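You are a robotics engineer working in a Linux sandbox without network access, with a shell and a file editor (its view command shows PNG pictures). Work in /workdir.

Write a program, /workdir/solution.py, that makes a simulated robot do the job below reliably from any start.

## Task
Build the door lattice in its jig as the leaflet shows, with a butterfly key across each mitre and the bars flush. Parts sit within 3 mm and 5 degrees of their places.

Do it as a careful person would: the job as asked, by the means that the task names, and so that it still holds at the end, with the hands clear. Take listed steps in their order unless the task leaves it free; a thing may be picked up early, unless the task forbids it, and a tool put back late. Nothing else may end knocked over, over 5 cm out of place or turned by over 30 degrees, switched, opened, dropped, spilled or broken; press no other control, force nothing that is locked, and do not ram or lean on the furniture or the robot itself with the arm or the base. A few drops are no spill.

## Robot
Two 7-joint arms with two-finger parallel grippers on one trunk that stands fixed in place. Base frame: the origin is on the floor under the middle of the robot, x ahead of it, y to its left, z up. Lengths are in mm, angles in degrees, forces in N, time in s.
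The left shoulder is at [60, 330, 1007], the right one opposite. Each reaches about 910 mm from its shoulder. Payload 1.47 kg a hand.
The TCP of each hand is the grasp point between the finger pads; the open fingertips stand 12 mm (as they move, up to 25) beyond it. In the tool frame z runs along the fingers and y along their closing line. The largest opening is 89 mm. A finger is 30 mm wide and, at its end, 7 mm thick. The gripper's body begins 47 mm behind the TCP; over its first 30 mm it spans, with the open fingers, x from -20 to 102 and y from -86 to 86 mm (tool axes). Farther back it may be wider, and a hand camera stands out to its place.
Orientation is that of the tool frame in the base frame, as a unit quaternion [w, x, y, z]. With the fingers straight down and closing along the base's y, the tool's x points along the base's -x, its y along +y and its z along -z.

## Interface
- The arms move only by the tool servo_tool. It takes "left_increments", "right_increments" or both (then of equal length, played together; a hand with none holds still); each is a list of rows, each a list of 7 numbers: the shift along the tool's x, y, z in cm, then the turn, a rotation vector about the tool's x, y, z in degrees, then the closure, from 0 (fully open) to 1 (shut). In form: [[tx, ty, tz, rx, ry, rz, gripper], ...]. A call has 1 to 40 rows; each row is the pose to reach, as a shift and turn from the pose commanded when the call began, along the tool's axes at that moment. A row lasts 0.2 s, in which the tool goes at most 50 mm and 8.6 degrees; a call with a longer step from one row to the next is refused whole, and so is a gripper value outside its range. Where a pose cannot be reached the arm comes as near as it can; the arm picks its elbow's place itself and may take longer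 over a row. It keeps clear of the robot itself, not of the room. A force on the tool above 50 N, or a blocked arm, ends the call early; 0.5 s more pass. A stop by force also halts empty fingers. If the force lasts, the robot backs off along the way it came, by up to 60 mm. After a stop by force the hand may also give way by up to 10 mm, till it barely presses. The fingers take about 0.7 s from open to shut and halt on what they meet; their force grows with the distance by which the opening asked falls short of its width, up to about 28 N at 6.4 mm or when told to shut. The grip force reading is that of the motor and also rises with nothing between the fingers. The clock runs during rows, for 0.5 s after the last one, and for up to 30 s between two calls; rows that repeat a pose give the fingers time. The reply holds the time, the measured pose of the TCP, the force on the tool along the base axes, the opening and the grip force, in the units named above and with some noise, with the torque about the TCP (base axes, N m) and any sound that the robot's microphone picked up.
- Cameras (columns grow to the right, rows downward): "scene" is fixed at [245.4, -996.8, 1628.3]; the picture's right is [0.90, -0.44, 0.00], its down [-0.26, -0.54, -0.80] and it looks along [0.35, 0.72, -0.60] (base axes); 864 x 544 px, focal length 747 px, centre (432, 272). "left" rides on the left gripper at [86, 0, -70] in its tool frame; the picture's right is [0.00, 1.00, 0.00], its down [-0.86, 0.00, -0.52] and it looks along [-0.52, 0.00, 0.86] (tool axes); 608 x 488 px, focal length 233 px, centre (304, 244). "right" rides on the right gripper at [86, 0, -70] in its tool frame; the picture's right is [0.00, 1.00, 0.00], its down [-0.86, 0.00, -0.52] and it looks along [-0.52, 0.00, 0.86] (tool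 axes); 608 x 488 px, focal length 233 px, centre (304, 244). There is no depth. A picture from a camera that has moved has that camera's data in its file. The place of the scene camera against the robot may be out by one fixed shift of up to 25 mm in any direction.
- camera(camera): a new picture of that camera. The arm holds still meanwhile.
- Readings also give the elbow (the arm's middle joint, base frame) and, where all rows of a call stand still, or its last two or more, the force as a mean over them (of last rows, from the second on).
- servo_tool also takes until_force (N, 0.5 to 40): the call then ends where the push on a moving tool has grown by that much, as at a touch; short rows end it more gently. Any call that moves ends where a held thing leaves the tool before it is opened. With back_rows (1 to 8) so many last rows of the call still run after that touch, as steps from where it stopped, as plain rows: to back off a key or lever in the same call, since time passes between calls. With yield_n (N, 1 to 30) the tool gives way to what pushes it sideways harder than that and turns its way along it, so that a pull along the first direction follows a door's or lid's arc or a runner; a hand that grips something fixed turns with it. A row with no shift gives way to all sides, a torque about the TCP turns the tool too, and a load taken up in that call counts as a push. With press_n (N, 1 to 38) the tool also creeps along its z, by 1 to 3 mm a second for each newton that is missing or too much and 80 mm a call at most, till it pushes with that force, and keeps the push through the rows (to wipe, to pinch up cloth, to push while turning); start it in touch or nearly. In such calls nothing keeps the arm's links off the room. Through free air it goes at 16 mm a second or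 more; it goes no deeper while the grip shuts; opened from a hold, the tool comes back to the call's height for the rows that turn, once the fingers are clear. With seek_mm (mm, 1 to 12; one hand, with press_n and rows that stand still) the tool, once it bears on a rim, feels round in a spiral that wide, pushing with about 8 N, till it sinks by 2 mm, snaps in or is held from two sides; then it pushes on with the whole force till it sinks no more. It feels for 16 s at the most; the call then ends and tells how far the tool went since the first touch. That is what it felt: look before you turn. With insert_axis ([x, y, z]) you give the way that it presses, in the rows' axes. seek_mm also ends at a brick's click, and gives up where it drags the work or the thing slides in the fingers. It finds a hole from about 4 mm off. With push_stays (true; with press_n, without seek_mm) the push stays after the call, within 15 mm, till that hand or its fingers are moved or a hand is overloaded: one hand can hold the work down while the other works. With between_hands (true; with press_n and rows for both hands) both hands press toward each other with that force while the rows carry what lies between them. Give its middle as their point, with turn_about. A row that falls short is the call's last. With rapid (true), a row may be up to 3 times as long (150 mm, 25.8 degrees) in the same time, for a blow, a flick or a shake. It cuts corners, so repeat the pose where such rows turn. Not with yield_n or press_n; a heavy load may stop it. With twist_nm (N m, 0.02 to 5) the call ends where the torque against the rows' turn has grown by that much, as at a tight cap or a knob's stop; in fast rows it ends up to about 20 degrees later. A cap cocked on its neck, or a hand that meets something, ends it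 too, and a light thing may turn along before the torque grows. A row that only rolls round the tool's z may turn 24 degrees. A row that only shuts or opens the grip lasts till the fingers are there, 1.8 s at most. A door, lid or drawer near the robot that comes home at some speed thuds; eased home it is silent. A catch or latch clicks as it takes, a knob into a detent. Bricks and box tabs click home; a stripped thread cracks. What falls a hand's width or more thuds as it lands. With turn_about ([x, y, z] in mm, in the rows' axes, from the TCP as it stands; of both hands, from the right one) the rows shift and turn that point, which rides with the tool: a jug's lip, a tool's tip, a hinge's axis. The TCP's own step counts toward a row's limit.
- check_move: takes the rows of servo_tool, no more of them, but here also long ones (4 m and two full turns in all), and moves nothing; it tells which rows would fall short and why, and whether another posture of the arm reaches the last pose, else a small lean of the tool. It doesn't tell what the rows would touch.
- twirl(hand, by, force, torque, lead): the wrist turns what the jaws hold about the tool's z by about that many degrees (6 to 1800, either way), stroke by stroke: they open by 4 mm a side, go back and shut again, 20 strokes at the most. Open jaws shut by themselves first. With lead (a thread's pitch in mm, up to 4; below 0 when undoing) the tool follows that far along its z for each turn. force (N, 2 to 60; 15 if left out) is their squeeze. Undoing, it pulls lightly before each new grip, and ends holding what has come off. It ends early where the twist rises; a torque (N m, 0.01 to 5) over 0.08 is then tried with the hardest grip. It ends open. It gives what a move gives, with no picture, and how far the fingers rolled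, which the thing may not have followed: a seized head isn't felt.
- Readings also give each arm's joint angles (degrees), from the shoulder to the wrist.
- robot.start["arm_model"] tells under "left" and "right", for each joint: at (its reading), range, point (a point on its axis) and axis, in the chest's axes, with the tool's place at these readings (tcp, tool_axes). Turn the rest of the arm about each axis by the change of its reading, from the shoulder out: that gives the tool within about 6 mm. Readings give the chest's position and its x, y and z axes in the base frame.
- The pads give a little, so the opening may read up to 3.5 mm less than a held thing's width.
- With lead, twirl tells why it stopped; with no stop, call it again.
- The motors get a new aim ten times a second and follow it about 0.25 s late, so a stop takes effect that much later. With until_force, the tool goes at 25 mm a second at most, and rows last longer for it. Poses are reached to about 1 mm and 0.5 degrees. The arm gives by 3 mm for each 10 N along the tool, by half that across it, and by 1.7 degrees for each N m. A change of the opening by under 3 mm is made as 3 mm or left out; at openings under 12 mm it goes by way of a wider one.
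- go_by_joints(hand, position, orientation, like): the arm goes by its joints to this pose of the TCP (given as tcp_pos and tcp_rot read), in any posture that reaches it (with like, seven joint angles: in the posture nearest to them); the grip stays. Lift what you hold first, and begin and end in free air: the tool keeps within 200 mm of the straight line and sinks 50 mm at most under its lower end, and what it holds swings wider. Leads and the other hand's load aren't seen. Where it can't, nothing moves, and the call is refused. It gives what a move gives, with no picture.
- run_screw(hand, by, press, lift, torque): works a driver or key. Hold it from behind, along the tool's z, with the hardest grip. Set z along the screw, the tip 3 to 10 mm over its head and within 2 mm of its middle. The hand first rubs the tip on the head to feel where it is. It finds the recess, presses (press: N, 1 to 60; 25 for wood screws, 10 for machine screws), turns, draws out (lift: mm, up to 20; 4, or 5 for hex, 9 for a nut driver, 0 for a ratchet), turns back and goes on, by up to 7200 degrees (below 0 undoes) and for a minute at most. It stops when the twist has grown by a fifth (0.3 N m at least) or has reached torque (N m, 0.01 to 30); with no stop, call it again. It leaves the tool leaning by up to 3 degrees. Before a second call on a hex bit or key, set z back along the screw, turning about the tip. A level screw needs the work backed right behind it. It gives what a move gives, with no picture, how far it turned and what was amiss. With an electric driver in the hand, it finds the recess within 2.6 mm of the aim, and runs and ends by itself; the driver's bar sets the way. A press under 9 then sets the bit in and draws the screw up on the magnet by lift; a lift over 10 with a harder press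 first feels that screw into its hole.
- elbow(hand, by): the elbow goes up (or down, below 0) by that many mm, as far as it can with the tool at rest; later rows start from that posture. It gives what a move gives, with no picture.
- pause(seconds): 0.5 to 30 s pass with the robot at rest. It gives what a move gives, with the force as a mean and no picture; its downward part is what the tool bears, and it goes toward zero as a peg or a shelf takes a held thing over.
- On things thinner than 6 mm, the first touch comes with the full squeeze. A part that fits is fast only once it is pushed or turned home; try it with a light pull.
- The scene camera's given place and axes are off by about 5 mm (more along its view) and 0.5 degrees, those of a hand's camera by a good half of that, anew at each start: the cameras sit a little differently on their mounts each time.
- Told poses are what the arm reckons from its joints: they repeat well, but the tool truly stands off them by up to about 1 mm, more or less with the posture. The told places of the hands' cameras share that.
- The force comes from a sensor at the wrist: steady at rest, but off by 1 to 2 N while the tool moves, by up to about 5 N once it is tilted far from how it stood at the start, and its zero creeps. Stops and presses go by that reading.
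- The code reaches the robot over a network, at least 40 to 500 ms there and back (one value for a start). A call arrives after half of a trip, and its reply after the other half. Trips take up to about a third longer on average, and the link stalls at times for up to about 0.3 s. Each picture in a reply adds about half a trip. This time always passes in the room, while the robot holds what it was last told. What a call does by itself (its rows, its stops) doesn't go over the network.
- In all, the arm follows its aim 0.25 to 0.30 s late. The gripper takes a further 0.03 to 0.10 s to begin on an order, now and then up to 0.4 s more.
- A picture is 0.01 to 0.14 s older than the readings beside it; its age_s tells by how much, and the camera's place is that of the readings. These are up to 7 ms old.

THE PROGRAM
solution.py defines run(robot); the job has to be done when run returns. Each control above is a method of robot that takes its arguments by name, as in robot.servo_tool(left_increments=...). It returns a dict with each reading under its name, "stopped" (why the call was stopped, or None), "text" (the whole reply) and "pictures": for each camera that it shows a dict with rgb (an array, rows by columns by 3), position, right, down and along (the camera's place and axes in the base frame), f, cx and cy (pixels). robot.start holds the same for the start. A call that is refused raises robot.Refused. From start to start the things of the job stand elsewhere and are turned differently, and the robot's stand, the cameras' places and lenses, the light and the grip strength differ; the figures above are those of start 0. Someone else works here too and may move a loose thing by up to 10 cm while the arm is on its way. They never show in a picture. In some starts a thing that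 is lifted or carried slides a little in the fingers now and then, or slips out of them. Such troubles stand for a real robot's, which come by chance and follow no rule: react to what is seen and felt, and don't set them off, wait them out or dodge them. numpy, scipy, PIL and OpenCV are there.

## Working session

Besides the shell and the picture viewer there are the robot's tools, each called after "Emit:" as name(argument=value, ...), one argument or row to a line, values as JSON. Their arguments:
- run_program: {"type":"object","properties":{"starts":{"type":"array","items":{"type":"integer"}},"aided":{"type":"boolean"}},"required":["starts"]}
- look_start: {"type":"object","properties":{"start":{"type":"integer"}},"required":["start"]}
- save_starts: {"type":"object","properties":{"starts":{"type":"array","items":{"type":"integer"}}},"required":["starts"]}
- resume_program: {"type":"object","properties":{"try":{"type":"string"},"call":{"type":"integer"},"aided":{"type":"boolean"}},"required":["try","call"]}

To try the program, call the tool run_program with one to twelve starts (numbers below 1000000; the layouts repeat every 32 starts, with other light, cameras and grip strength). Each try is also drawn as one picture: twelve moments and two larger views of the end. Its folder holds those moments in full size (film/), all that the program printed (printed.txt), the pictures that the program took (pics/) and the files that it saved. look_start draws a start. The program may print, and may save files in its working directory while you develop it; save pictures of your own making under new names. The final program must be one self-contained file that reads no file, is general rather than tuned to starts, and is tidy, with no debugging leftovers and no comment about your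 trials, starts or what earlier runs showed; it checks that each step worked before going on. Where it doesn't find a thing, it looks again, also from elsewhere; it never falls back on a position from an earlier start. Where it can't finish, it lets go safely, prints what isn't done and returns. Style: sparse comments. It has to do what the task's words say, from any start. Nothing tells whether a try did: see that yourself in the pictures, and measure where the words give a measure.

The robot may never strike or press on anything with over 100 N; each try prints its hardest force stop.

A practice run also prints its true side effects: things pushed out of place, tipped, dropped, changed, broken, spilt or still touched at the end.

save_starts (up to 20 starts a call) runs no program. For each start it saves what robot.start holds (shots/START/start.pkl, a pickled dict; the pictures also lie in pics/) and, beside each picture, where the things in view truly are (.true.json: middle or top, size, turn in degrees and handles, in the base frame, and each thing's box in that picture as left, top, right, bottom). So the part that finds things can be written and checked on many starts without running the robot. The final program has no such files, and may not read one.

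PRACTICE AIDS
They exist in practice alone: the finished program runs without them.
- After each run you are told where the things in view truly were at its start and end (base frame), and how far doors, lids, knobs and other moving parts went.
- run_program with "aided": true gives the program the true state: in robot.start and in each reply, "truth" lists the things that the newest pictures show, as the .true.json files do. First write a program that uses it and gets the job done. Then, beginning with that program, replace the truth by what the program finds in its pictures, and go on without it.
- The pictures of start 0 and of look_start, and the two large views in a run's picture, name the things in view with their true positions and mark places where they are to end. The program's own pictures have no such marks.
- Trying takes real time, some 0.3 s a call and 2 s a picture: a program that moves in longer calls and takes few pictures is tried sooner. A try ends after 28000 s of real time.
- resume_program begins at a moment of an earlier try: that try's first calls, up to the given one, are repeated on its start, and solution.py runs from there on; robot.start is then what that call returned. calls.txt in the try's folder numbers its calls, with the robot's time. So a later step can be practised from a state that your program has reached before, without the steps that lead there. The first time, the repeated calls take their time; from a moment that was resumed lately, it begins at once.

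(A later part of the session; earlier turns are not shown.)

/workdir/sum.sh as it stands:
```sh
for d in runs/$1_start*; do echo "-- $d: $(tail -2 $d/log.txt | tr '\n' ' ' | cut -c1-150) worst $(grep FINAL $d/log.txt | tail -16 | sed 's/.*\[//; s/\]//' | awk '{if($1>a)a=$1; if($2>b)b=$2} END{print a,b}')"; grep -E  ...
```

Emit:
run_program(
  starts=[149,150,151,152,153,154,155,156,157,158,159,160],
)

```text
start 149: the program ran to its end; ended at 839 s after 545 calls; force stops 0; side effects: none; picture: runs/037_start149/film.png
truly, at the start (base frame, mm): 
truly, at the end (base frame, mm): mitred side middle [671.0, 89.0, 759.0], turned 180.0 degrees; butterfly key middle [780.0, -129.0, 770.0], turned 45.0 degrees; mitred side middle [562.0, -20.0, 759.0], turned -90.0 degrees; mitred side middle [780.0, -20.0, 759.0], turned 90.0 degrees; mitred side middle [671.0, -129.0, 759.0], turned 0.0 degrees; butterfly key middle [562.0, 89.0, 770.0], turned 45.0 degrees; lattice bar middle [605.0, -20.0, 761.0], turned 90.0 degrees; lattice bar middle [737.0, -20.0, 761.0], turned 90.0 degrees; lattice bar middle [645.0, -20.0, 761.0], turned 90.0 degrees; lattice bar middle [697.0, -20.0, 761.0], turned 90.0 degrees; lattice bar middle [671.0, 46.0, 761.0], turned 0.0 degrees; lattice bar middle [671.0, 6.0, 761.0], turned 0.0 degrees; lattice bar middle [671.0, -46.0, 761.0], turned 0.0 degrees; lattice bar middle [671.0, -86.0, 761.0], turned 0.0 degrees; red door board middle [551.0, 620.0, 767.0], turned -90.0 degrees; red door board middle [595.0, 620.0, 767.0], turned -90.0 degrees

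start 150: the program ran to its end; ended at 851 s after 555 calls; force stops 0; side effects: none; picture: runs/037_start150/film.png
truly, at the start (base frame, mm): 
truly, at the end (base frame, mm): mitred side middle [562.0, 80.0, 759.0], turned -90.0 degrees; butterfly key middle [781.0, -29.0, 770.0], turned -135.0 degrees; mitred side middle [671.0, -29.0, 759.0], turned 0.0 degrees; butterfly key middle [562.0, 189.0, 770.0], turned -135.0 degrees; mitred side middle [780.0, 80.0, 759.0], turned 90.0 degrees; butterfly key middle [781.0, 189.0, 770.0], turned 135.0 degrees; mitred side middle [671.0, 189.0, 759.0], turned 180.0 degrees; butterfly key middle [562.0, -29.0, 770.0], turned 135.0 degrees; lattice bar middle [738.0, 80.0, 761.0], turned -90.0 degrees; lattice bar middle [698.0, 80.0, 761.0], turned -90.0 degrees; lattice bar middle [606.0, 80.0, 761.0], turned 90.0 degrees; lattice bar middle [646.0, 80.0, 761.0], turned 90.0 degrees; lattice bar middle [672.0, 146.0, 761.0], turned 0.0 degrees; lattice bar middle [672.0, 14.0, 761.0], turned 0.0 degrees; lattice bar middle [672.0, 54.0, 761.0], turned 0.0 degrees; lattice bar middle [672.0, 106.0, 761.0], turned 0.0 degrees

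start 151: the program ran to its end; ended at 764 s after 515 calls; force stops 0; side effects: none; picture: runs/037_start151/film.png
truly, at the start (base frame, mm): 
truly, at the end (base frame, mm):

start 152: the program ran to its end; ended at 872 s after 561 calls; force stops 0; side effects: none; picture: runs/037_start152/film.png
truly, at the start (base frame, mm): 
truly, at the end (base frame, mm): mitred side middle [721.0, -129.0, 759.0], turned 0.0 degrees; butterfly key middle [612.0, 89.0, 770.0], turned -136.0 degrees; mitred side middle [612.0, -20.0, 759.0], turned -90.0 degrees; butterfly key middle [612.0, -129.0, 770.0], turned -45.0 degrees; mitred side middle [830.0, -20.0, 759.0], turned 90.0 degrees; butterfly key middle [830.0, 88.0, 770.0], turned -45.0 degrees; mitred side middle [721.0, 89.0, 759.0], turned -180.0 degrees; butterfly key middle [831.0, -130.0, 770.0], turned -135.0 degrees; lattice bar middle [655.0, -20.0, 761.0], turned 90.0 degrees; lattice bar middle [787.0, -20.0, 761.0], turned -90.0 degrees; lattice bar middle [747.0, -20.0, 761.0], turned 90.0 degrees; lattice bar middle [695.0, -20.0, 761.0], turned 90.0 degrees; lattice bar middle [721.0, 46.0, 761.0], turned 0.0 degrees; lattice bar middle [721.0, 6.0, 761.0], turned 0.0 degrees; lattice bar middle [722.0, -46.0, 761.0], turned 0.0 degrees; lattice bar middle [721.0, -86.0, 761.0], turned 0.0 degrees

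start 153: the program ran to its end; ended at 715 s after 512 calls; force stops 0; side effects: none; picture: runs/037_start153/film.png
truly, at the start (base frame, mm): 
truly, at the end (base frame, mm):

start 154: the program ran to its end; ended at 840 s after 553 calls; force stops 0; side effects: none; picture: runs/037_start154/film.png
truly, at the start (base frame, mm): 
truly, at the end (base frame, mm): mitred side middle [830.0, -21.0, 759.0], turned 90.0 degrees; butterfly key middle [612.0, 89.0, 770.0], turned 45.0 degrees; mitred side middle [612.0, -20.0, 759.0], turned -90.0 degrees; butterfly key middle [612.0, -129.0, 770.0], turned -45.0 degrees; mitred side middle [721.0, 89.0, 759.0], turned 180.0 degrees; butterfly key middle [830.0, -130.0, 770.0], turned -135.0 degrees; mitred side middle [721.0, -129.0, 759.0], turned 0.0 degrees; butterfly key middle [830.0, 89.0, 770.0], turned -45.0 degrees; lattice bar middle [655.0, -20.0, 761.0], turned -90.0 degrees; lattice bar middle [787.0, -21.0, 761.0], turned -90.0 degrees; lattice bar middle [695.0, -20.0, 761.0], turned 90.0 degrees; lattice bar middle [747.0, -21.0, 761.0], turned 90.0 degrees; lattice bar middle [721.0, 46.0, 761.0], turned 0.0 degrees; lattice bar middle [721.0, 6.0, 761.0], turned 0.0 degrees; lattice bar middle [721.0, -47.0, 761.0], turned 0.0 degrees; lattice bar middle [721.0, -87.0, 761.0], turned 0.0 degrees

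start 155: the program ran to its end; ended at 810 s after 523 calls; force stops 0; side effects: none; picture: runs/037_start155/film.png
truly, at the start (base frame, mm): 
truly, at the end (base frame, mm): mitred side middle [730.0, 30.0, 759.0], turned 90.0 degrees; butterfly key middle [730.0, 138.0, 770.0], turned 135.0 degrees; mitred side middle [512.0, 30.0, 759.0], turned -90.0 degrees; butterfly key middle [730.0, -79.0, 770.0], turned -135.0 degrees; mitred side middle [621.0, 139.0, 759.0], turned 180.0 degrees; butterfly key middle [512.0, 139.0, 770.0], turned 44.0 degrees; mitred side middle [621.0, -79.0, 759.0], turned 0.0 degrees; butterfly key middle [511.0, -79.0, 770.0], turned 135.0 degrees; lattice bar middle [647.0, 30.0, 761.0], turned 90.0 degrees; lattice bar middle [687.0, 30.0, 761.0], turned 90.0 degrees; lattice bar middle [555.0, 30.0, 761.0], turned -90.0 degrees; lattice bar middle [595.0, 30.0, 761.0], turned 90.0 degrees; lattice bar middle [621.0, 56.0, 761.0], turned 0.0 degrees; lattice bar middle [622.0, 96.0, 761.0], turned 0.0 degrees; lattice bar middle [621.0, 4.0, 761.0], turned 0.0 degrees; lattice bar middle [621.0, -36.0, 761.0], turned 0.0 degrees

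start 156: the program ran to its end; ended at 854 s after 528 calls; force stops 0; side effects: none; picture: runs/037_start156/film.png
truly, at the start (base frame, mm): 
truly, at the end (base frame, mm): mitred side middle [721.0, -29.0, 759.0], turned 0.0 degrees; butterfly key middle [830.0, 189.0, 770.0], turned -45.0 degrees; mitred side middle [612.0, 80.0, 759.0], turned -90.0 degrees; butterfly key middle [831.0, -30.0, 770.0], turned 45.0 degrees; mitred side middle [830.0, 79.0, 759.0], turned 90.0 degrees; butterfly key middle [612.0, 189.0, 770.0], turned 45.0 degrees; mitred side middle [721.0, 189.0, 759.0], turned 180.0 degrees; butterfly key middle [612.0, -29.0, 770.0], turned 135.0 degrees; lattice bar middle [787.0, 79.0, 761.0], turned -90.0 degrees; lattice bar middle [695.0, 79.0, 761.0], turned 90.0 degrees; lattice bar middle [655.0, 80.0, 761.0], turned 90.0 degrees; lattice bar middle [747.0, 79.0, 761.0], turned -90.0 degrees; lattice bar middle [721.0, 146.0, 761.0], turned 0.0 degrees; lattice bar middle [721.0, 106.0, 761.0], turned 0.0 degrees; lattice bar middle [722.0, 13.0, 761.0], turned 0.0 degrees; lattice bar middle [722.0, 54.0, 761.0], turned 0.0 degrees

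start 157: the program ran to its end; ended at 839 s after 548 calls; force stops 0; side effects: none; picture: runs/037_start157/film.png
truly, at the start (base frame, mm): 
truly, at the end (base frame, mm): mitred side middle [721.0, 239.0, 759.0], turned 180.0 degrees; butterfly key middle [611.0, 239.0, 770.0], turned 45.0 degrees; mitred side middle [721.0, 21.0, 759.0], turned 0.0 degrees; butterfly key middle [612.0, 21.0, 770.0], turned -45.0 degrees; mitred side middle [612.0, 130.0, 759.0], turned -90.0 degrees; butterfly key middle [830.0, 21.0, 770.0], turned 45.0 degrees; mitred side middle [830.0, 130.0, 759.0], turned 90.0 degrees; butterfly key middle [830.0, 238.0, 770.0], turned 135.0 degrees; lattice bar middle [787.0, 130.0, 761.0], turned 90.0 degrees; lattice bar middle [695.0, 130.0, 761.0], turned -90.0 degrees; lattice bar middle [655.0, 130.0, 761.0], turned 90.0 degrees; lattice bar middle [747.0, 130.0, 761.0], turned -90.0 degrees; lattice bar middle [721.0, 156.0, 761.0], turned 0.0 degrees; lattice bar middle [721.0, 104.0, 761.0], turned 0.0 degrees; lattice bar middle [721.0, 63.0, 761.0], turned 0.0 degrees; lattice bar middle [721.0, 196.0, 761.0], turned -180.0 degrees

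start 158: the program ran to its end; ended at 810 s after 560 calls; force stops 0; side effects: none; picture: runs/037_start158/film.png
truly, at the start (base frame, mm): 
truly, at the end (base frame, mm): mitred side middle [721.0, 139.0, 759.0], turned 180.0 degrees; butterfly key middle [831.0, 139.0, 770.0], turned -45.0 degrees; mitred side middle [612.0, 30.0, 759.0], turned -90.0 degrees; butterfly key middle [612.0, -79.0, 770.0], turned 135.0 degrees; mitred side middle [830.0, 30.0, 759.0], turned 90.0 degrees; butterfly key middle [830.0, -79.0, 770.0], turned -135.0 degrees; mitred side middle [721.0, -79.0, 759.0], turned 0.0 degrees; butterfly key middle [612.0, 139.0, 770.0], turned -135.0 degrees; lattice bar middle [787.0, 30.0, 761.0], turned -90.0 degrees; lattice bar middle [747.0, 30.0, 761.0], turned 90.0 degrees; lattice bar middle [655.0, 30.0, 761.0], turned 90.0 degrees; lattice bar middle [695.0, 30.0, 761.0], turned 90.0 degrees; lattice bar middle [721.0, -36.0, 761.0], turned 0.0 degrees; lattice bar middle [721.0, 56.0, 761.0], turned 0.0 degrees; lattice bar middle [721.0, 4.0, 761.0], turned 0.0 degrees; lattice bar middle [721.0, 96.0, 761.0], turned 0.0 degrees

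start 159: the program ran to its end; ended at 794 s after 512 calls; force stops 0; side effects: none; picture: runs/037_start159/film.png
truly, at the start (base frame, mm): 
truly, at the end (base frame, mm): mitred side middle [730.0, 80.0, 759.0], turned 90.0 degrees; butterfly key middle [730.0, 189.0, 770.0], turned -45.0 degrees; mitred side middle [621.0, -29.0, 759.0], turned 0.0 degrees; butterfly key middle [512.0, 189.0, 770.0], turned 45.0 degrees; mitred side middle [621.0, 189.0, 759.0], turned 180.0 degrees; butterfly key middle [512.0, -29.0, 770.0], turned 135.0 degrees; mitred side middle [512.0, 79.0, 759.0], turned -90.0 degrees; butterfly key middle [731.0, -30.0, 770.0], turned 45.0 degrees; lattice bar middle [648.0, 80.0, 761.0], turned 90.0 degrees; lattice bar middle [688.0, 80.0, 761.0], turned 90.0 degrees; lattice bar middle [556.0, 79.0, 761.0], turned 90.0 degrees; lattice bar middle [596.0, 79.0, 761.0], turned 90.0 degrees; lattice bar middle [622.0, 13.0, 761.0], turned 0.0 degrees; lattice bar middle [622.0, 54.0, 761.0], turned 0.0 degrees; lattice bar middle [622.0, 105.0, 761.0], turned 0.0 degrees; lattice bar middle [622.0, 146.0, 761.0], turned 0.0 degrees

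start 160: the program ran to its end; ended at 934 s after 575 calls; force stops 0; side effects: none; picture: runs/037_start160/film.png
truly, at the start (base frame, mm): 
truly, at the end (base frame, mm): mitred side middle [721.0, 189.0, 759.0], turned -180.0 degrees; butterfly key middle [831.0, 189.0, 770.0], turned -45.0 degrees; mitred side middle [721.0, -29.0, 759.0], turned 0.0 degrees; butterfly key middle [830.0, -29.0, 770.0], turned 45.0 degrees; mitred side middle [830.0, 80.0, 759.0], turned 90.0 degrees; butterfly key middle [612.0, 189.0, 770.0], turned -137.0 degrees; mitred side middle [612.0, 80.0, 759.0], turned -90.0 degrees; butterfly key middle [612.0, -29.0, 770.0], turned -45.0 degrees; lattice bar middle [747.0, 80.0, 761.0], turned -90.0 degrees; lattice bar middle [787.0, 80.0, 761.0], turned -90.0 degrees; lattice bar middle [695.0, 80.0, 761.0], turned 90.0 degrees; lattice bar middle [655.0, 80.0, 761.0], turned 90.0 degrees; lattice bar middle [721.0, 146.0, 761.0], turned 0.0 degrees; lattice bar middle [721.0, 106.0, 761.0], turned 0.0 degrees; lattice bar middle [721.0, 15.0, 761.0], turned 0.0 degrees; lattice bar middle [721.0, 55.0, 761.0], turned 0.0 degrees
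```

```bash
cd /workdir; sh sum.sh 037 110 12
```

```text
-- runs/037_start149: The lattice is built. END 545 839.2  worst 1.42 2.13
89 TROUBLE the rail isn't where it was
184 TROUBLE the rail slipped out of the fingers
-- runs/037_start150: The lattice is built. END 555 850.9  worst 1.34 0.48
94 TROUBLE the rail isn't where it was
-- runs/037_start151: The lattice is built. END 515 764.0  worst 1.3 0.74
-- runs/037_start152: The lattice is built. END 561 871.9  worst 1.4 0.85
22 refused [581.39 -27.27 858.56] [ 81.9  32.9 -46.5 132.   20.2 -13.8  20.1] [ 37.  21.  -6. 119. -84.  19. 1
-- runs/037_start153: The lattice is built. END 512 715.0  worst 0.94 0.3
216 pressed -3.9112781215721952
-- runs/037_start154: The lattice is built. END 553 839.6  worst 1.18 1.03
292 TROUBLE the key isn't where it was
-- runs/037_start155: The lattice is built. END 523 810.0  worst 1.33 0.95
-- runs/037_start156: The lattice is built. END 528 854.2  worst 1.1 0.56
-- runs/037_start157: The lattice is built. END 548 838.6  worst 1.69 1.01
-- runs/037_start158: The lattice is built. END 560 809.7  worst 1.15 0.62
327 TROUBLE the fingers didn't get round the lower bar
-- runs/037_start159: The lattice is built. END 512 794.3  worst 1.55 0.5
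-- runs/037_start160: The lattice is built. END 575 933.8  worst 1.18 0.79
418 TROUBLE the lower bar slipped out of the fingers
429 anyhow lower bar 1.0 [655.17  78.95 751.83  -0.79  -0.95  89.91]
```

```bash
cd /workdir && wc -l src/*.py && grep -n "DBG" src/*.py | head -60 && cat mk.sh && cat src/z_run.py
```

```text
  304 src/a_core.py
  214 src/b_vision.py
  304 src/c_find.py
  205 src/d_arm.py
  236 src/e_plan.py
  209 src/f_bench.py
  349 src/g_job.py
   33 src/z_run.py
 1854 total
src/b_vision.py:210:    print('mount', len(views), values.round(2), 'rms', np.sqrt((fit.fun[6:].reshape(-1, 6) ** 2).mean(0)).round(2))  # DBG
src/c_find.py:136:    thing.note = np.round(shares, 2)  # DBG
src/c_find.py:164:        for o in options: o[1].notes = [q[0] for q in options]  # DBG
src/c_find.py:303:    part.note = scores.argmax(), shares[:2].max(), fits  # DBG
src/d_arm.py:34:        self.force = np.array(reply[self.side + "_ft_force"])  # DBG
src/d_arm.py:127:            if self.snug: dbg('loosen', round(self.opening - self.width, 1), spare, self.squeeze)  # DBG
src/d_arm.py:138:            dbg('   caught', round(left, 2), (self.pose - seat)[:2, 3], self.force)  # DBG
src/d_arm.py:183:            dbg('refused', goal[:3, 3], self.joints, joints.round())  # DBG
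src/d_arm.py:192:            dbg('UNWIND', self.joints)  # DBG
src/e_plan.py:80:        self.note = (np.round(toe, 1), heading, lean, width, turn_of(lying).round())  # DBG
src/f_bench.py:91:                    dbg('jig', share, six(jig.pose))  # DBG
src/f_bench.py:120:        dbg('tour', shots=shots, things=self.things)  # DBG
src/f_bench.py:148:        dbg('inspect', point, shots=shots, things=self.things)  # DBG
src/f_bench.py:156:                dbg('gone', part.kind, six(part.pose), part.note)  # DBG
src/f_bench.py:166:                    dbg('found', part.kind, round(share, 2), six(part.pose))  # DBG
src/f_bench.py:174:                if part: dbg('anyhow', kind, round(share, 2), six(part.pose))  # DBG
src/g_job.py:12:        dbg('shot', shot=shot, things=self.things)  # DBG
src/g_job.py:14:        dbg('held', round(part.note[1], 2), 'slip', six(inv(expected) @ part.pose), 'w', arm.opening)  # DBG
src/g_job.py:15:        if part.note[0] > 1: dbg('  WIDE', round(share, 2), six(inv(expected) @ part.pose))  # DBG
src/g_job.py:30:            before = part.pose  # DBG
src/g_job.py:32:            dbg('seen', round(share, 2), six(inv(before) @ part.pose), 'drift', six(inv(shot.tool) @ inv(arm.bias) @ arm.drift @ shot.tool)[:3], arm.opening, shot=shot, things=self.things)  # DBG
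src/g_job.py:39:                dbg('short', six(inv(goal) @ arm.pose), arm.opening)  # DBG
src/g_job.py:43:            dbg('width', arm.opening)  # DBG
src/g_job.py:53:        dbg('  open', arm.width, arm.opening, arm.force)  # DBG
src/g_job.py:76:            dbg('  insert', round(left, 2), six(inv(goal) @ inv(arm.drift) @ arm.pose @ arm.grip), arm.force)  # DBG
src/g_job.py:93:        dbg('offered', round(share, 2), six(inv(plan.start) @ seen.pose), shot=shot, things=[self.jig, seen])  # DBG
src/g_job.py:96:        dbg('passed', taker.opening, taker.force)  # DBG
src/g_job.py:116:        dbg('measured', round(share, 2), shots=shots, things=self.things)  # DBG
src/g_job.py:142:        dbg('pressed', left - 12)  # DBG
src/g_job.py:163:                dbg('drag', shift)  # DBG
src/g_job.py:245:        dbg('==', kind, plan.arm.side, plan.grip.note, plan.opening, round(plan.cost, 1), six(plan.start), six(plan.goal), plan.relay and plan.relay.grip.note)  # DBG
src/g_job.py:265:        if sideways < 30: dbg('OFFSETS', round(sideways, 2), round(height, 2), six(inv(goal) @ min(like_poses(kind, part.pose), key=lambda p: apart(p, goal)[1])))  # DBG
src/g_job.py:284:            dbg('FINAL', name, round(share, 2), np.round(offsets(seen, self.jig.pose @ PLACES[name].pose), 2))  # DBG
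src/g_job.py:307:            if name != getattr(self, 'told', 0): self.told = name; dbg('#####', name or 'review')  # DBG
src/g_job.py:320:                dbg('TROUBLE', trouble)  # DBG
cat src/*.py > solution.py; python -m pyflakes solution.py 2>/dev/null || python -m py_compile solution.py


import pickle, time, traceback
np.set_printoptions(precision=2,suppress=True,linewidth=190)
def six(T): return np.r_[T[:3,3],turn_of(T)].round(2)
def pack(s): return dict(rgb=cv2.imencode('.png',s.image.astype(np.uint8))[1],f=s.focal,cx=s.centre[0]+.5,cy=s.centre[1]+.5),s.camera,s.mount,s.opening
class Counted:
    n=0; clock=0
    def __init__(s,r): s.r=r; s.start=r.start; s.Refused=r.Refused
    def __getattr__(s,k):
        f=getattr(s.r,k)
        def g(**kw):
            if Counted.n>1500: raise RuntimeError('too long')
            Counted.n+=1; o=f(**kw); Counted.clock=o.get('clock',Counted.clock)
            st=o.get('stopped')
            if st and 'as much as was asked' not in st: print(Counted.n,'STOP',st)
            for key in o:
                if 'sound' in key or 'heard' in key: print(Counted.n,'SOUND',key,o[key])
            extra=[l for l in o['text'].splitlines() if l and not l.startswith(('clock','left_','right_','chest','stopped','picture')) and 'allow a turn' not in l]
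            if extra and k!='camera': print(Counted.n,'TEXT',extra)
            return o
        return g
import builtins
def print(*a):
    with open('log.txt','a') as f: builtins.print(*a,file=f)
def dbg(*a,shot=None,shots=None,things=None):
    print(Counted.n,*a)
    if shot is not None: pickle.dump((pack(shot),[(t.kind,t.pose,t.settled) for t in things]),open(f's{Counted.n:04d}.pkl','wb'))
    if shots is not None: pickle.dump(([pack(s) for s in shots],[(t.kind,t.pose,t.settled) for t in things]),open(f'm{Counted.n:04d}.pkl','wb'))
real_run=run
def run(robot):
    try: real_run(Counted(robot)); print('END', Counted.n, Counted.clock)
    except Exception: print(traceback.format_exc())
```

```bash
cd /workdir && cat src/a_core.py src/b_vision.py
```

```text
"""Builds the door lattice in its jig: rails, butterfly keys, lower bars, upper bars.

Poses are 4x4 matrices in the base frame (mm); angles are in degrees. A part's own frame has
its origin in the middle of its underside, x along its length and z up.
"""
import collections
import contextlib
import functools
import itertools

import cv2
import numpy as np
from scipy.ndimage import gaussian_filter1d
from scipy.optimize import least_squares
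from scipy.spatial import ConvexHull, cKDTree
from scipy.spatial.transform import Rotation

BENCH_HEIGHT = 740.0
JIG_HALF, JIG_FLOOR, JIG_PLATE = 145.0, 8.0, 11.0
WORK_AREA = np.array([(-225.0, -620.0), (185.0, 620.0)])  # from the jig's middle; the leaflet is behind it
FRAME_TOP = 30.0
RAIL_OFFSET = 109.0
BAR_LINES = (-66.0, -26.0, 26.0, 66.0)
FULL_OPENING = 89.0
TRAVEL_HEIGHT = 58.0
CAMERA_PLACE, GAZE = np.array([86.0, 0, -70]), np.array([-0.28, 0, 0.96])
FIXTURES, BARS = ("jig", "rack"), ("lower bar", "upper bar")
BOX_EDGES = [(i + k, (i + 1) % 4 + k) for i in range(4) for k in (0, 4)] + [(i, i + 4) for i in range(4)]
BOX_FACES = np.array([(0, 1, 5, 4), (1, 2, 6, 5), (2, 3, 7, 6), (3, 0, 4, 7), (0, 1, 2, 3), (4, 5, 6, 7)])


# Geometry

def frame(position=(0, 0, 0), turn=(0, 0, 0)):
    pose = np.eye(4)
    pose[:3, :3] = cv2.Rodrigues(np.radians(np.asarray(turn, float)))[0]
    pose[:3, 3] = position
    return pose


def flat(x, y, z, yaw=0.0):
    return frame((x, y, z), (0, 0, yaw))


def leaning(position, heading, lean):
    """Tool pose with the fingers pointing down and, by the lean, toward the heading."""
    return flat(*position, heading) @ frame(turn=(0, -lean, 0)) @ np.diag([1.0, -1, -1, 1])


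def inv(pose):
    return np.linalg.inv(pose)


def apply(pose, points):
    return np.asarray(points, float) @ pose[:3, :3].T + pose[:3, 3]


def raised(pose, height):
    return frame((0, 0, height)) @ pose


def turn_of(pose):
    return Rotation.from_matrix(pose[:3, :3]).as_rotvec(degrees=True)


def yaw_of(pose):
    return np.degrees(np.arctan2(pose[1, 0], pose[0, 0]))


def heading_of(tool):
    return np.degrees(np.arctan2(tool[0, 1], -tool[1, 1]))


def apart(a, b):
    step = inv(a) @ b
    return np.linalg.norm(step[:3, 3]), np.linalg.norm(turn_of(step))


def between(a, b, share):
    step = inv(a) @ b
    return a @ frame(step[:3, 3] * share, turn_of(step) * share)


def wrap(angle):
    return (angle + 180) % 360 - 180


def unit(vectors):
    return vectors / np.linalg.norm(vectors, axis=-1, keepdims=True).clip(1e-12)


def box(x0, x1, y0, y1, z0, z1):
    return [(x0, y0), (x1, y0), (x1, y1), (x0, y1)], z0, z1


def corners_of(prisms):
    return np.array([[(*xy, z) for z in (z0, z1) for xy in outline]
                     for outline, z0, z1 in prisms], float)


def half_spaces(corners):
    a, b, c, d = (corners[:, index] for index in BOX_FACES.T)
    normals = unit(np.cross(c - a, d - b))
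    normals *= np.sign(((a - corners.mean(1, keepdims=True)) * normals).sum(2, keepdims=True))
    return normals, (normals * a).sum(2)


def ray_lengths(points, directions, normals, offsets):
    """How far the rays go before they meet one of the solids; infinite if they meet none."""
    size = (len(directions), *offsets.shape)
    normals = normals.reshape(-1, 3).T
    rate = (directions @ normals).reshape(size)
    rate[np.abs(rate) < 1e-9] = 1e-9
    reach = (offsets - (points @ normals).reshape(len(points), *offsets.shape)) / rate
    enter, leave = np.where(rate < 0, reach, 0).max(2), np.where(rate > 0, reach, 1e9).min(2)
    return np.where(enter < leave, enter, np.inf).min(1)


class Shape:
    """A solid made of four-sided prisms, with sample points along its true edges."""

    def __init__(self, prisms, spacing):
        self.corners = corners_of(prisms)
        self.low, self.high = self.corners.min((0, 1)), self.corners.max((0, 1))
        self.hull = corners_of([box(*np.column_stack([self.low, self.high]).ravel())])[0]
        self.faces, self.hull_faces = half_spaces(self.corners), half_spaces(self.hull[None])
        points, tangents = [], []
        for corner, (i, j) in itertools.product(self.corners, BOX_EDGES):
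            count = max(1, int(np.linalg.norm(corner[j] - corner[i]) / spacing))
            points += [corner[i] + (corner[j] - corner[i]) * (k + 0.5) / count for k in range(count)]
            tangents += [corner[j] - corner[i]] * count
        points, tangents = np.array(points), unit(np.array(tangents))
        u = unit(np.cross(tangents, [0.3, 0.5, 0.81]))
        v = np.cross(tangents, u)
        probes = np.array([np.cos(a) * u + np.sin(a) * v for a in np.arange(24) * np.pi / 12])
        inside = np.array([self.contains(points + 0.03 * probe) for probe in probes])
        solid, outward = inside.sum(0), -unit((probes * inside[..., None]).sum(0))
        keep = np.flatnonzero((solid != 12) & (solid < 24))
        doubles = cKDTree(points[keep]).query_pairs(0.4 * spacing, output_type="ndarray")
        keep = np.delete(keep, doubles[:, 1])
        self.points, self.tangents, self.outward = points[keep], tangents[keep], outward[keep]
        self.convex = solid[keep] < 12

    def contains(self, points):
        normals, offsets = self.faces
        depth = (points @ normals.reshape(-1, 3).T).reshape(len(points), *offsets.shape)
        return (depth <= offsets + 1e-9).all(2).any(1)

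    def hides(self, points, eye, skin):
        directions = unit(eye - points)
        hidden = ray_lengths(points, directions, *self.hull_faces) < np.inf
        hidden[hidden] = ray_lengths(points[hidden], directions[hidden], self.faces[0], self.faces[1] - skin) < np.inf
        return hidden

    def surface(self, count):
        """Points spread over the faces, and their normals, as long as the area that each stands for."""
        a, b, c, d = (self.corners[:, index].reshape(-1, 3) for index in BOX_FACES.T)
        areas = np.cumsum(np.linalg.norm(np.cross(c - a, d - b), axis=1) / 2)
        face = np.searchsorted(areas, (np.arange(count) + 0.5) * areas[-1] / count)
        u, v = (np.arange(count)[:, None] * ratio % 1 for ratio in (0.75488, 0.56984))
        points = (a[face] * u + b[face] * (1 - u)) * v + (d[face] * u + c[face] * (1 - u)) * (1 - v)
        normals = self.faces[0].reshape(-1, 3)[face]
        outer = ~self.contains(points + 0.05 * normals)
        return points[outer], normals[outer] * areas[-1] / count


def jig_prisms():
    outer, inner, end, floor, top = 144.75, 125.5, 70.2, 7.6, 16.6
    prisms = [box(-outer, outer, -outer, outer, 0, floor)]
    for a, b in itertools.product((1, -1), repeat=2):
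        prisms += [box(a * inner, a * outer, b * end, b * outer, floor, top),
                   box(a * end, a * inner, b * inner, b * outer, floor, top)]
    return prisms


def rack_prisms():
    half_x, half_y, slot, floor, top = 112.8, 130.8, 100.25, 5.0, 9.6
    walls = [-half_y, *(32 * (k - 3.5) + s * 5 for k in range(8) for s in (-1, 1)), half_y]
    return ([box(-half_x, half_x, -half_y, half_y, 0, floor)]
            + [box(s * slot, s * half_x, -half_y, half_y, floor, top) for s in (1, -1)]
            + [box(-slot, slot, a, b, floor, top) for a, b in zip(walls[::2], walls[1::2])])


def teeth(half_length, half_gap):
    ends = [-half_length, *(line + s * half_gap for line in BAR_LINES for s in (-1, 1)), half_length]
    return list(zip(ends[::2], ends[1::2]))


def rail_prisms():
    """The side with the pockets faces +y."""
    top, socket_floor, end = 22.0, 14.0, 70.33
    prisms = [box(-end, end, -16, 10, 0, top), box(-end, end, 10, 16, 0, 4)]
    prisms += [box(a, b, 10, 16, 4, top) for a, b in teeth(end, 4.33)[1:-1]]
    tip, heel = np.array([124.8, -16]), np.array([92.8, 16])
    along, inward, middle = unit(heel - tip), unit(np.array([-1.0, -1])), (tip + heel) / 2
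    waist = [middle + s * 4.92 * along for s in (-1, 1)]
    wing = [middle + s * 8.4 * along + 14.2 * inward for s in (-1, 1)]
    foot = (wing[0][0], -16)
    pieces = [([(end, -16), tip, heel, (end, 16)], 0, socket_floor),
              ([foot, tip, waist[0], wing[0]], socket_floor, top),
              ([(end, -16), foot, wing[0], wing[1]], socket_floor, top),
              ([wing[1], waist[1], heel, (end, 16)], socket_floor, top),
              ([(end, -16), wing[1], (end, 16), (end, 0)], socket_floor, top)]
    return prisms + [(np.array(outline) * (s, 1), z0, z1) for s in (1, -1) for outline, z0, z1 in pieces]


def key_prisms():
    return [([(0, -4.42), (s * 13.85, -7.8), (s * 13.85, 7.8), (0, 4.42)], 0.2, 16.8) for s in (1, -1)]


def bar_prisms(notches_up):
    spine, comb = ((0.1, 8.7), (8.7, 17.9)) if notches_up else ((9.3, 17.9), (0.1, 9.3))
    return ([box(-98.15, 98.15, -3.96, 3.96, *spine)]
            + [box(a, b, -3.96, 3.96, *comb) for a, b in teeth(98.15, 4.58)])


SHAPES = {"jig": Shape(jig_prisms(), 3.0), "rack": Shape(rack_prisms(), 3.5),
          "rail": Shape(rail_prisms(), 1.8), "key": Shape(key_prisms(), 0.9),
          "lower bar": Shape(bar_prisms(True), 1.5), "upper bar": Shape(bar_prisms(False), 1.5)}


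class Thing:
    def __init__(self, kind, pose, settled=False):
        self.kind, self.pose, self.settled = kind, pose, settled

    @property
    def shape(self):
        return SHAPES[self.kind]

    @property
    def hull(self):
        return apply(self.pose, self.shape.hull)

    @property
    def pale(self):
        return self.kind in ("key", *BARS)

    @property
    def up(self):
        """The thing's own axis that points up most nearly."""
        rise = self.pose[2, :3]
        return np.sign(rise) * (np.arange(3) == np.abs(rise).argmax())

    @property
    def tip(self):
        """The turn that lays the upright part on the face on which it now lies."""
        x, y, z = self.up
        return (180, 0, 0) if z < 0 else (90 * y, -90 * x, 0)

    @property
    def askew(self):
        return self.pose[2, :3] @ self.up < np.cos(np.radians(5))

    @property
    def plain(self):
        """Whether a face without notches is on top."""
        return self.kind != "key" and self.up[2] == (1 if self.kind == "upper bar" else -1)

    def crisp(self, index):
        """Which of these edge samples lie neither in a corner nor low down, where shadows blur them."""
        levels = self.shape.hull @ self.up
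        floor = levels.max() - 3.5 if self.pale else levels.min() + 1
        return self.shape.convex[index] & (self.shape.points[index] @ self.up > floor)


def in_work_area(jig, points, margin=0.0):
    points = apply(inv(jig.pose), points)[..., :2]
    return ((points > WORK_AREA[0] + margin) & (points < WORK_AREA[1] - margin)).all(-1)


def resting(kind, turn):
    """Pose of a part that is turned over like this and rests centred on the origin."""
    corners = apply(frame(turn=turn), SHAPES[kind].hull)
    return frame((*-corners.mean(0)[:2], -round(corners[:, 2].min())), turn)


def like_poses(kind, pose):
    """The poses at which a part takes up the same room as at this one."""
    turns = [(0, 0, 0), (0, 0, 180), (180, 0, 0), (0, 180, 0)][:{"rail": 1, "key": 4}.get(kind, 2)]
    return [pose @ resting(kind, turn) for turn in turns]


def offsets(part, goal):
    """How far the part's corners are from where they belong: sideways at most, and in height at most."""
    gaps = min((part.hull - apply(pose, part.shape.hull) for pose in like_poses(part.kind, goal)),
               key=np.linalg.norm)
    return np.linalg.norm(gaps[:, :2], axis=1).max(), gaps[:, 2].max()


def tip_length(opening):
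    return np.interp(opening, [0, 18, 36, 53, 71, 89], [25.0, 25.5, 24.7, 22.6, 18.6, 12.5])


def hand_boxes(opening):
    """Pads, ribs, links, body and camera of a hand, in its tool frame."""
    tip, inner = tip_length(opening), opening / 2
    boxes = []
    for s in (1, -1):
        boxes += [box(-15, 15, s * inner, s * (inner + 6.6), tip - 42, tip),
                  box(-8.5, 8.5, s * inner, s * (inner + 12.5), tip - 42, tip - 7),
                  box(-17, 17, s * inner, s * (inner + 20), tip - 55, tip - 36),
                  box(-18, 18, s * inner, s * min(86, inner + 58), -47, tip - 54)]
    return boxes + [box(-24, 28, -65, 65, -77, -47), box(-38, 38, -65, 65, -150, -77),
                    box(66, 104, -20, 20, -100, -58), box(-50, 50, -50, 50, -330, -150)]


# Fitting shapes to the edges in pictures

JIG_TO_HOUSING = np.array([0.771, 0.775, 0.835])
IN_PLANE, IN_SEAT = (2, 2, 0.02, 0.02, 0.01, 1), (4, 4, 4, 1, 2, 3)
ON_LEVEL, NEAR_LEVEL, ANYHOW = (9, 9, 0.3, 0, 0, 9), (9, 9, 9, 0.5, 0.5, 9), (9, 9, 9, 9, 9, 9)


class Shot:
    """A picture of a hand camera, with the best known pose of that camera."""

    def __init__(self, picture, camera, mount, opening):
        self.image = np.asarray(picture["rgb"], np.float32)
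        self.focal, self.centre = picture["f"], np.array([picture["cx"], picture["cy"]]) - 0.5
        self.camera, self.mount, self.opening = camera, mount, opening
        rows, columns = self.image.shape[:2]
        housing = self.image[-rows // 15:-3, 3 * columns // 8:5 * columns // 8]
        self.grey = np.median(housing, axis=(0, 1)).clip(20) * JIG_TO_HOUSING
        mask = np.ones(self.image.shape[:2], np.uint8)
        mask[2:-2, 2:-2] = 0
        for corners in corners_of(hand_boxes(opening)[:9]):
            outline = self.project(apply(self.tool, corners)).astype(np.int32)
            cv2.fillConvexPoly(mask, cv2.convexHull(outline), 1)
        self.free = cv2.dilate(mask, np.ones((11, 11))) == 0

    @property
    def tool(self):
        return self.camera @ inv(self.mount)

    @property
    def eye(self):
        return self.camera[:3, 3]

    def project(self, points):
        local = (points - self.eye) @ self.camera[:3, :3]
        return self.centre + self.focal * local[..., :2] / local[..., 2:].clip(1.0)

    def sees(self, pixels):
        column, row = np.moveaxis(np.rint(pixels).astype(int), -1, 0)
        rows, columns = self.free.shape
        return self.free[row.clip(0, rows - 1), column.clip(0, columns - 1)]

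    def sample(self, pixels, method=cv2.INTER_CUBIC):
        pixels = pixels.astype(np.float32)
        return cv2.remap(self.image, pixels[..., 0], pixels[..., 1], method,
                         borderMode=cv2.BORDER_REPLICATE)

    def trace(self, points, tangents):
        pixels = self.project(points)
        along = unit(self.project(points + 0.1 * tangents) - pixels)
        return pixels, along, along[:, ::-1] * (1, -1)

    def in_sight(self, points, owner, things):
        index = np.flatnonzero(self.sees(self.project(points)))
        for other in things:
            if len(index):
                local = inv(other.pose)
                index = index[~other.shape.hides(apply(local, points[index]), apply(local, self.eye),
                                                 0.02 if other is owner else 0.0)]
        return index

    def clear_edges(self, things, wanted):
        """For each wanted thing, its edge samples that are in sight and apart from other edges."""
        spans = {t: self.project(apply(t.pose, t.shape.hull)) for t in things}

        def overlap(a, b):
            return (spans[a].min(0) < spans[b].max(0) + 4).all() and (spans[b].min(0) < spans[a].max(0) + 4).all()

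        visible, traces = {}, []
        for thing in things:
            if any(overlap(thing, other) and (thing.pale or not other.pale) for other in wanted):
                points = apply(thing.pose, thing.shape.points)
                index = self.in_sight(points, thing, [t for t in things if overlap(t, thing)])
                visible[thing] = index
                traces.append(self.trace(points[index], thing.shape.tangents[index] @ thing.pose[:3, :3].T))
        pixels, _, normals = (np.vstack(column) for column in zip(*traces))
        alone = np.ones(len(pixels), bool)
        pairs = cKDTree(pixels).query_pairs(3.0, output_type="ndarray")
        for own, other in (pairs.T, pairs.T[::-1]):
            gap = pixels[own] - pixels[other]
            across = np.abs((gap * normals[own]).sum(1))
            alike = np.abs((normals[own] * normals[other]).sum(1)) > 0.6
            alone[own[(across > 0.5) & (alike | ((gap ** 2).sum(1) - across ** 2 < 1))]] = False
        parts = np.split(alone, np.cumsum([len(index) for index in visible.values()])[:-1])
        return {t: index[ok] for (t, index), ok in zip(visible.items(), parts) if t in wanted}

    def match(self, points, tangents, span):
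        """Offset (px) from each edge sample to the edge nearby, its weight, and px per mm of shift."""
        pixels, along, normals = self.trace(points, tangents)
        steps = np.arange(-span - 2.5, span + 2.6, 0.5)
        line = pixels[:, None] + steps[:, None] * normals[:, None]
        profile = sum(self.sample(line + k * along[:, None]) for k in (-1, 0, 1)) / 3
        slope = 2 * np.linalg.norm(gaussian_filter1d(profile, 1.3, axis=1, order=1), axis=2)
        peaks = (slope >= np.roll(slope, 1, 1)) & (slope > np.roll(slope, -1, 1)) & (np.abs(steps) <= span)
        best = (slope * peaks * np.exp(-0.85 * (steps / span) ** 2)).argmax(1).clip(1, len(steps) - 2)
        rows = np.arange(len(best))
        before, peak, after = (slope[rows, best + k] for k in (-1, 0, 1))
        offset = steps[best] + (0.25 * (before - after) / np.minimum(before - 2 * peak + after, -1e-6)).clip(-1, 1)
        weight = np.where(peaks[rows, best] & (peak > 3.5), np.minimum(peak / 15, 1), 0)
        axes = self.camera[:3, :3]
        depth = (points - self.eye) @ axes[:, 2]
        gain = np.column_stack([self.focal * normals, -((pixels - self.centre) * normals).sum(1)])
        return offset, weight, gain / depth[:, None] @ axes.T


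def match_edges(shot, thing, index, span):
    """Points, offsets (px), weights, px per mm of shift, and px per mm that the thing seems to swell."""
    shape, axes = thing.shape, thing.pose[:3, :3]
    points = apply(thing.pose, shape.points[index])
    offset, weight, gain = shot.match(points, shape.tangents[index] @ axes.T, span)
    weight = weight * np.where(thing.crisp(index), 1.0, 0.25)
    return points, offset, weight, gain, (gain * (shape.outward[index] @ axes.T)).sum(1)


def robust_step(pivot, prior, freedom, matches, span, sign=1):
    """The motion about the pivot that best closes the matched offsets."""
    points, offset, weight, gain, swell = (np.concatenate(column) for column in zip(*matches))
    gain = sign * gain @ pivot[:3, :3]
    slope = np.column_stack([gain, np.radians(np.cross(apply(inv(pivot), points), gain)), swell])
    gone = inv(prior) @ pivot
    gone, stiffness = np.r_[gone[:3, 3], turn_of(gone), 0], np.maximum((*freedom, 0.5), 1e-4) ** -2.0
    step = np.zeros(7)
    for scale in np.geomspace(span, max(0.3, span / 5), 6):
        trust = weight / (1 + ((offset - slope @ step) / scale) ** 2)
        step = np.linalg.solve(slope.T @ (slope * trust[:, None]) + np.diag(stiffness),
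                               slope.T @ (trust * offset) - stiffness * gone)
    return pivot @ frame(step[:3], step[3:6]) @ inv(pivot)


def fit_thing(thing, shots, things, freedom, spans=(5, 3, 2, 1.5), pivot=None):
    """Moves the thing onto its edges; freedom is the spread of shifts and turns at the pivot."""
    things = [t for t in things if t is not thing] + [thing]
    if pivot is None:
        pivot = flat(*thing.hull.mean(0), yaw_of(thing.pose))
    prior = pivot
    for count, span in enumerate(spans):
        if count % 2 == 0:
            seen = [(shot, shot.clear_edges(things, [thing])[thing]) for shot in shots]
            seen = [(shot, index) for shot, index in seen if len(index)]
        if not seen:
            return 0.0
        motion = robust_step(pivot, prior, freedom, [match_edges(s, thing, i, span) for s, i in seen], span)
        thing.pose, pivot = motion @ thing.pose, motion @ pivot
    return support(thing, seen)


def fit_best(thing, shots, things, freedom, spans=(5, 3, 2, 1.5)):
    """Like fit_thing, but narrower searches follow where a wide one has caught a wrong edge."""
    start, fits = thing.pose, []
    for widest in (spans[0], 3, 1.8):
        thing.pose = start
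        fits.append((fit_thing(thing, shots, things, freedom, np.minimum(spans, widest)), thing.pose))
        if fits[-1][0] > 0.9:
            break
    share, thing.pose = max(fits, key=lambda fit: fit[0])
    return share


def support(thing, seen):
    """Share of the expected edges that are there, for the worse of two edge directions."""
    found, crosswise = [], []
    for shot, index in seen:
        _, offset, weight, gain, _ = match_edges(shot, thing, index, 3)
        crisp, across = thing.crisp(index), np.abs(thing.shape.tangents[index, 0]) < 0.9
        leeway = 0.25 + 0.008 * across * np.abs(thing.shape.points[index, 0])
        near = np.abs(offset) < 0.55 + leeway * np.linalg.norm(gain, axis=1)
        found += list((near & (weight > 0))[crisp])
        crosswise += list(across[crisp])
    found, crosswise = np.array(found, bool), np.array(crosswise, bool)
    shares = [found[group].mean() for group in (crosswise, ~crosswise) if group.sum() > 2]
    return min(shares) if len(found) > 15 else 0.0


def fit_camera(shot, things, landmarks):
    """Corrects the camera's pose by things whose places are settled."""
    seen = []
    for thing, index in shot.clear_edges(things, landmarks).items():
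        rays = apply(thing.pose, thing.shape.points[index]) - shot.eye
        index = index[unit(rays)[:, 2] < -0.45]
        if len(index) > 20:
            seen.append((thing, index))
    start, freedom = shot.camera, (0.5, 0.5, 0.5, 0.04, 0.04, 0.04)
    for span in (4, 3, 2, 1.5) if seen else ():
        matches = [match_edges(shot, thing, index, span) for thing, index in seen]
        shot.camera = robust_step(shot.camera, start, freedom, matches, span, -1) @ shot.camera


def fit_mount(shots, jig):
    """The error of a camera's told pose, from several views of the jig, which is located too."""
    told, values = [shot.camera for shot in shots], np.zeros(10)

    def misfit(values, views):
        error, place = frame(values[:3], values[3:6]), jig.pose @ flat(*values[6:])
        gaps = [inv(place) @ camera @ error @ seen for camera, seen in views]
        return np.concatenate([values[:3] / 4, values[3:6] / 0.4]
                              + [np.r_[gap[:3, 3] / 0.2, turn_of(gap) / 0.06] for gap in gaps])

    for spans in ((10, 7, 4, 3, 2, 1.5), (4, 3, 2, 1.5), (2, 1.5)):
        views = []
        for shot, camera in zip(shots, told):
            shot.camera = camera @ frame(values[:3], values[3:6])
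            seen = Thing("jig", jig.pose @ flat(*values[6:]))
            if fit_best(seen, [shot], [], (8, 8, 8, 0.7, 0.7, 0.7), spans) > 0.65:
                views.append((camera, inv(shot.camera) @ seen.pose))
        if len(views) < 3:
            return None
        fit = least_squares(misfit, values, loss="soft_l1", args=(views,))
        values = fit.x
    print('mount', len(views), values.round(2), 'rms', np.sqrt((fit.fun[6:].reshape(-1, 6) ** 2).mean(0)).round(2))  # DBG
    if len(views) < 5 or np.abs(fit.fun).mean() > 3:
        return None
    jig.pose = jig.pose @ flat(*values[6:])
    return frame(values[:3], values[3:6])
```

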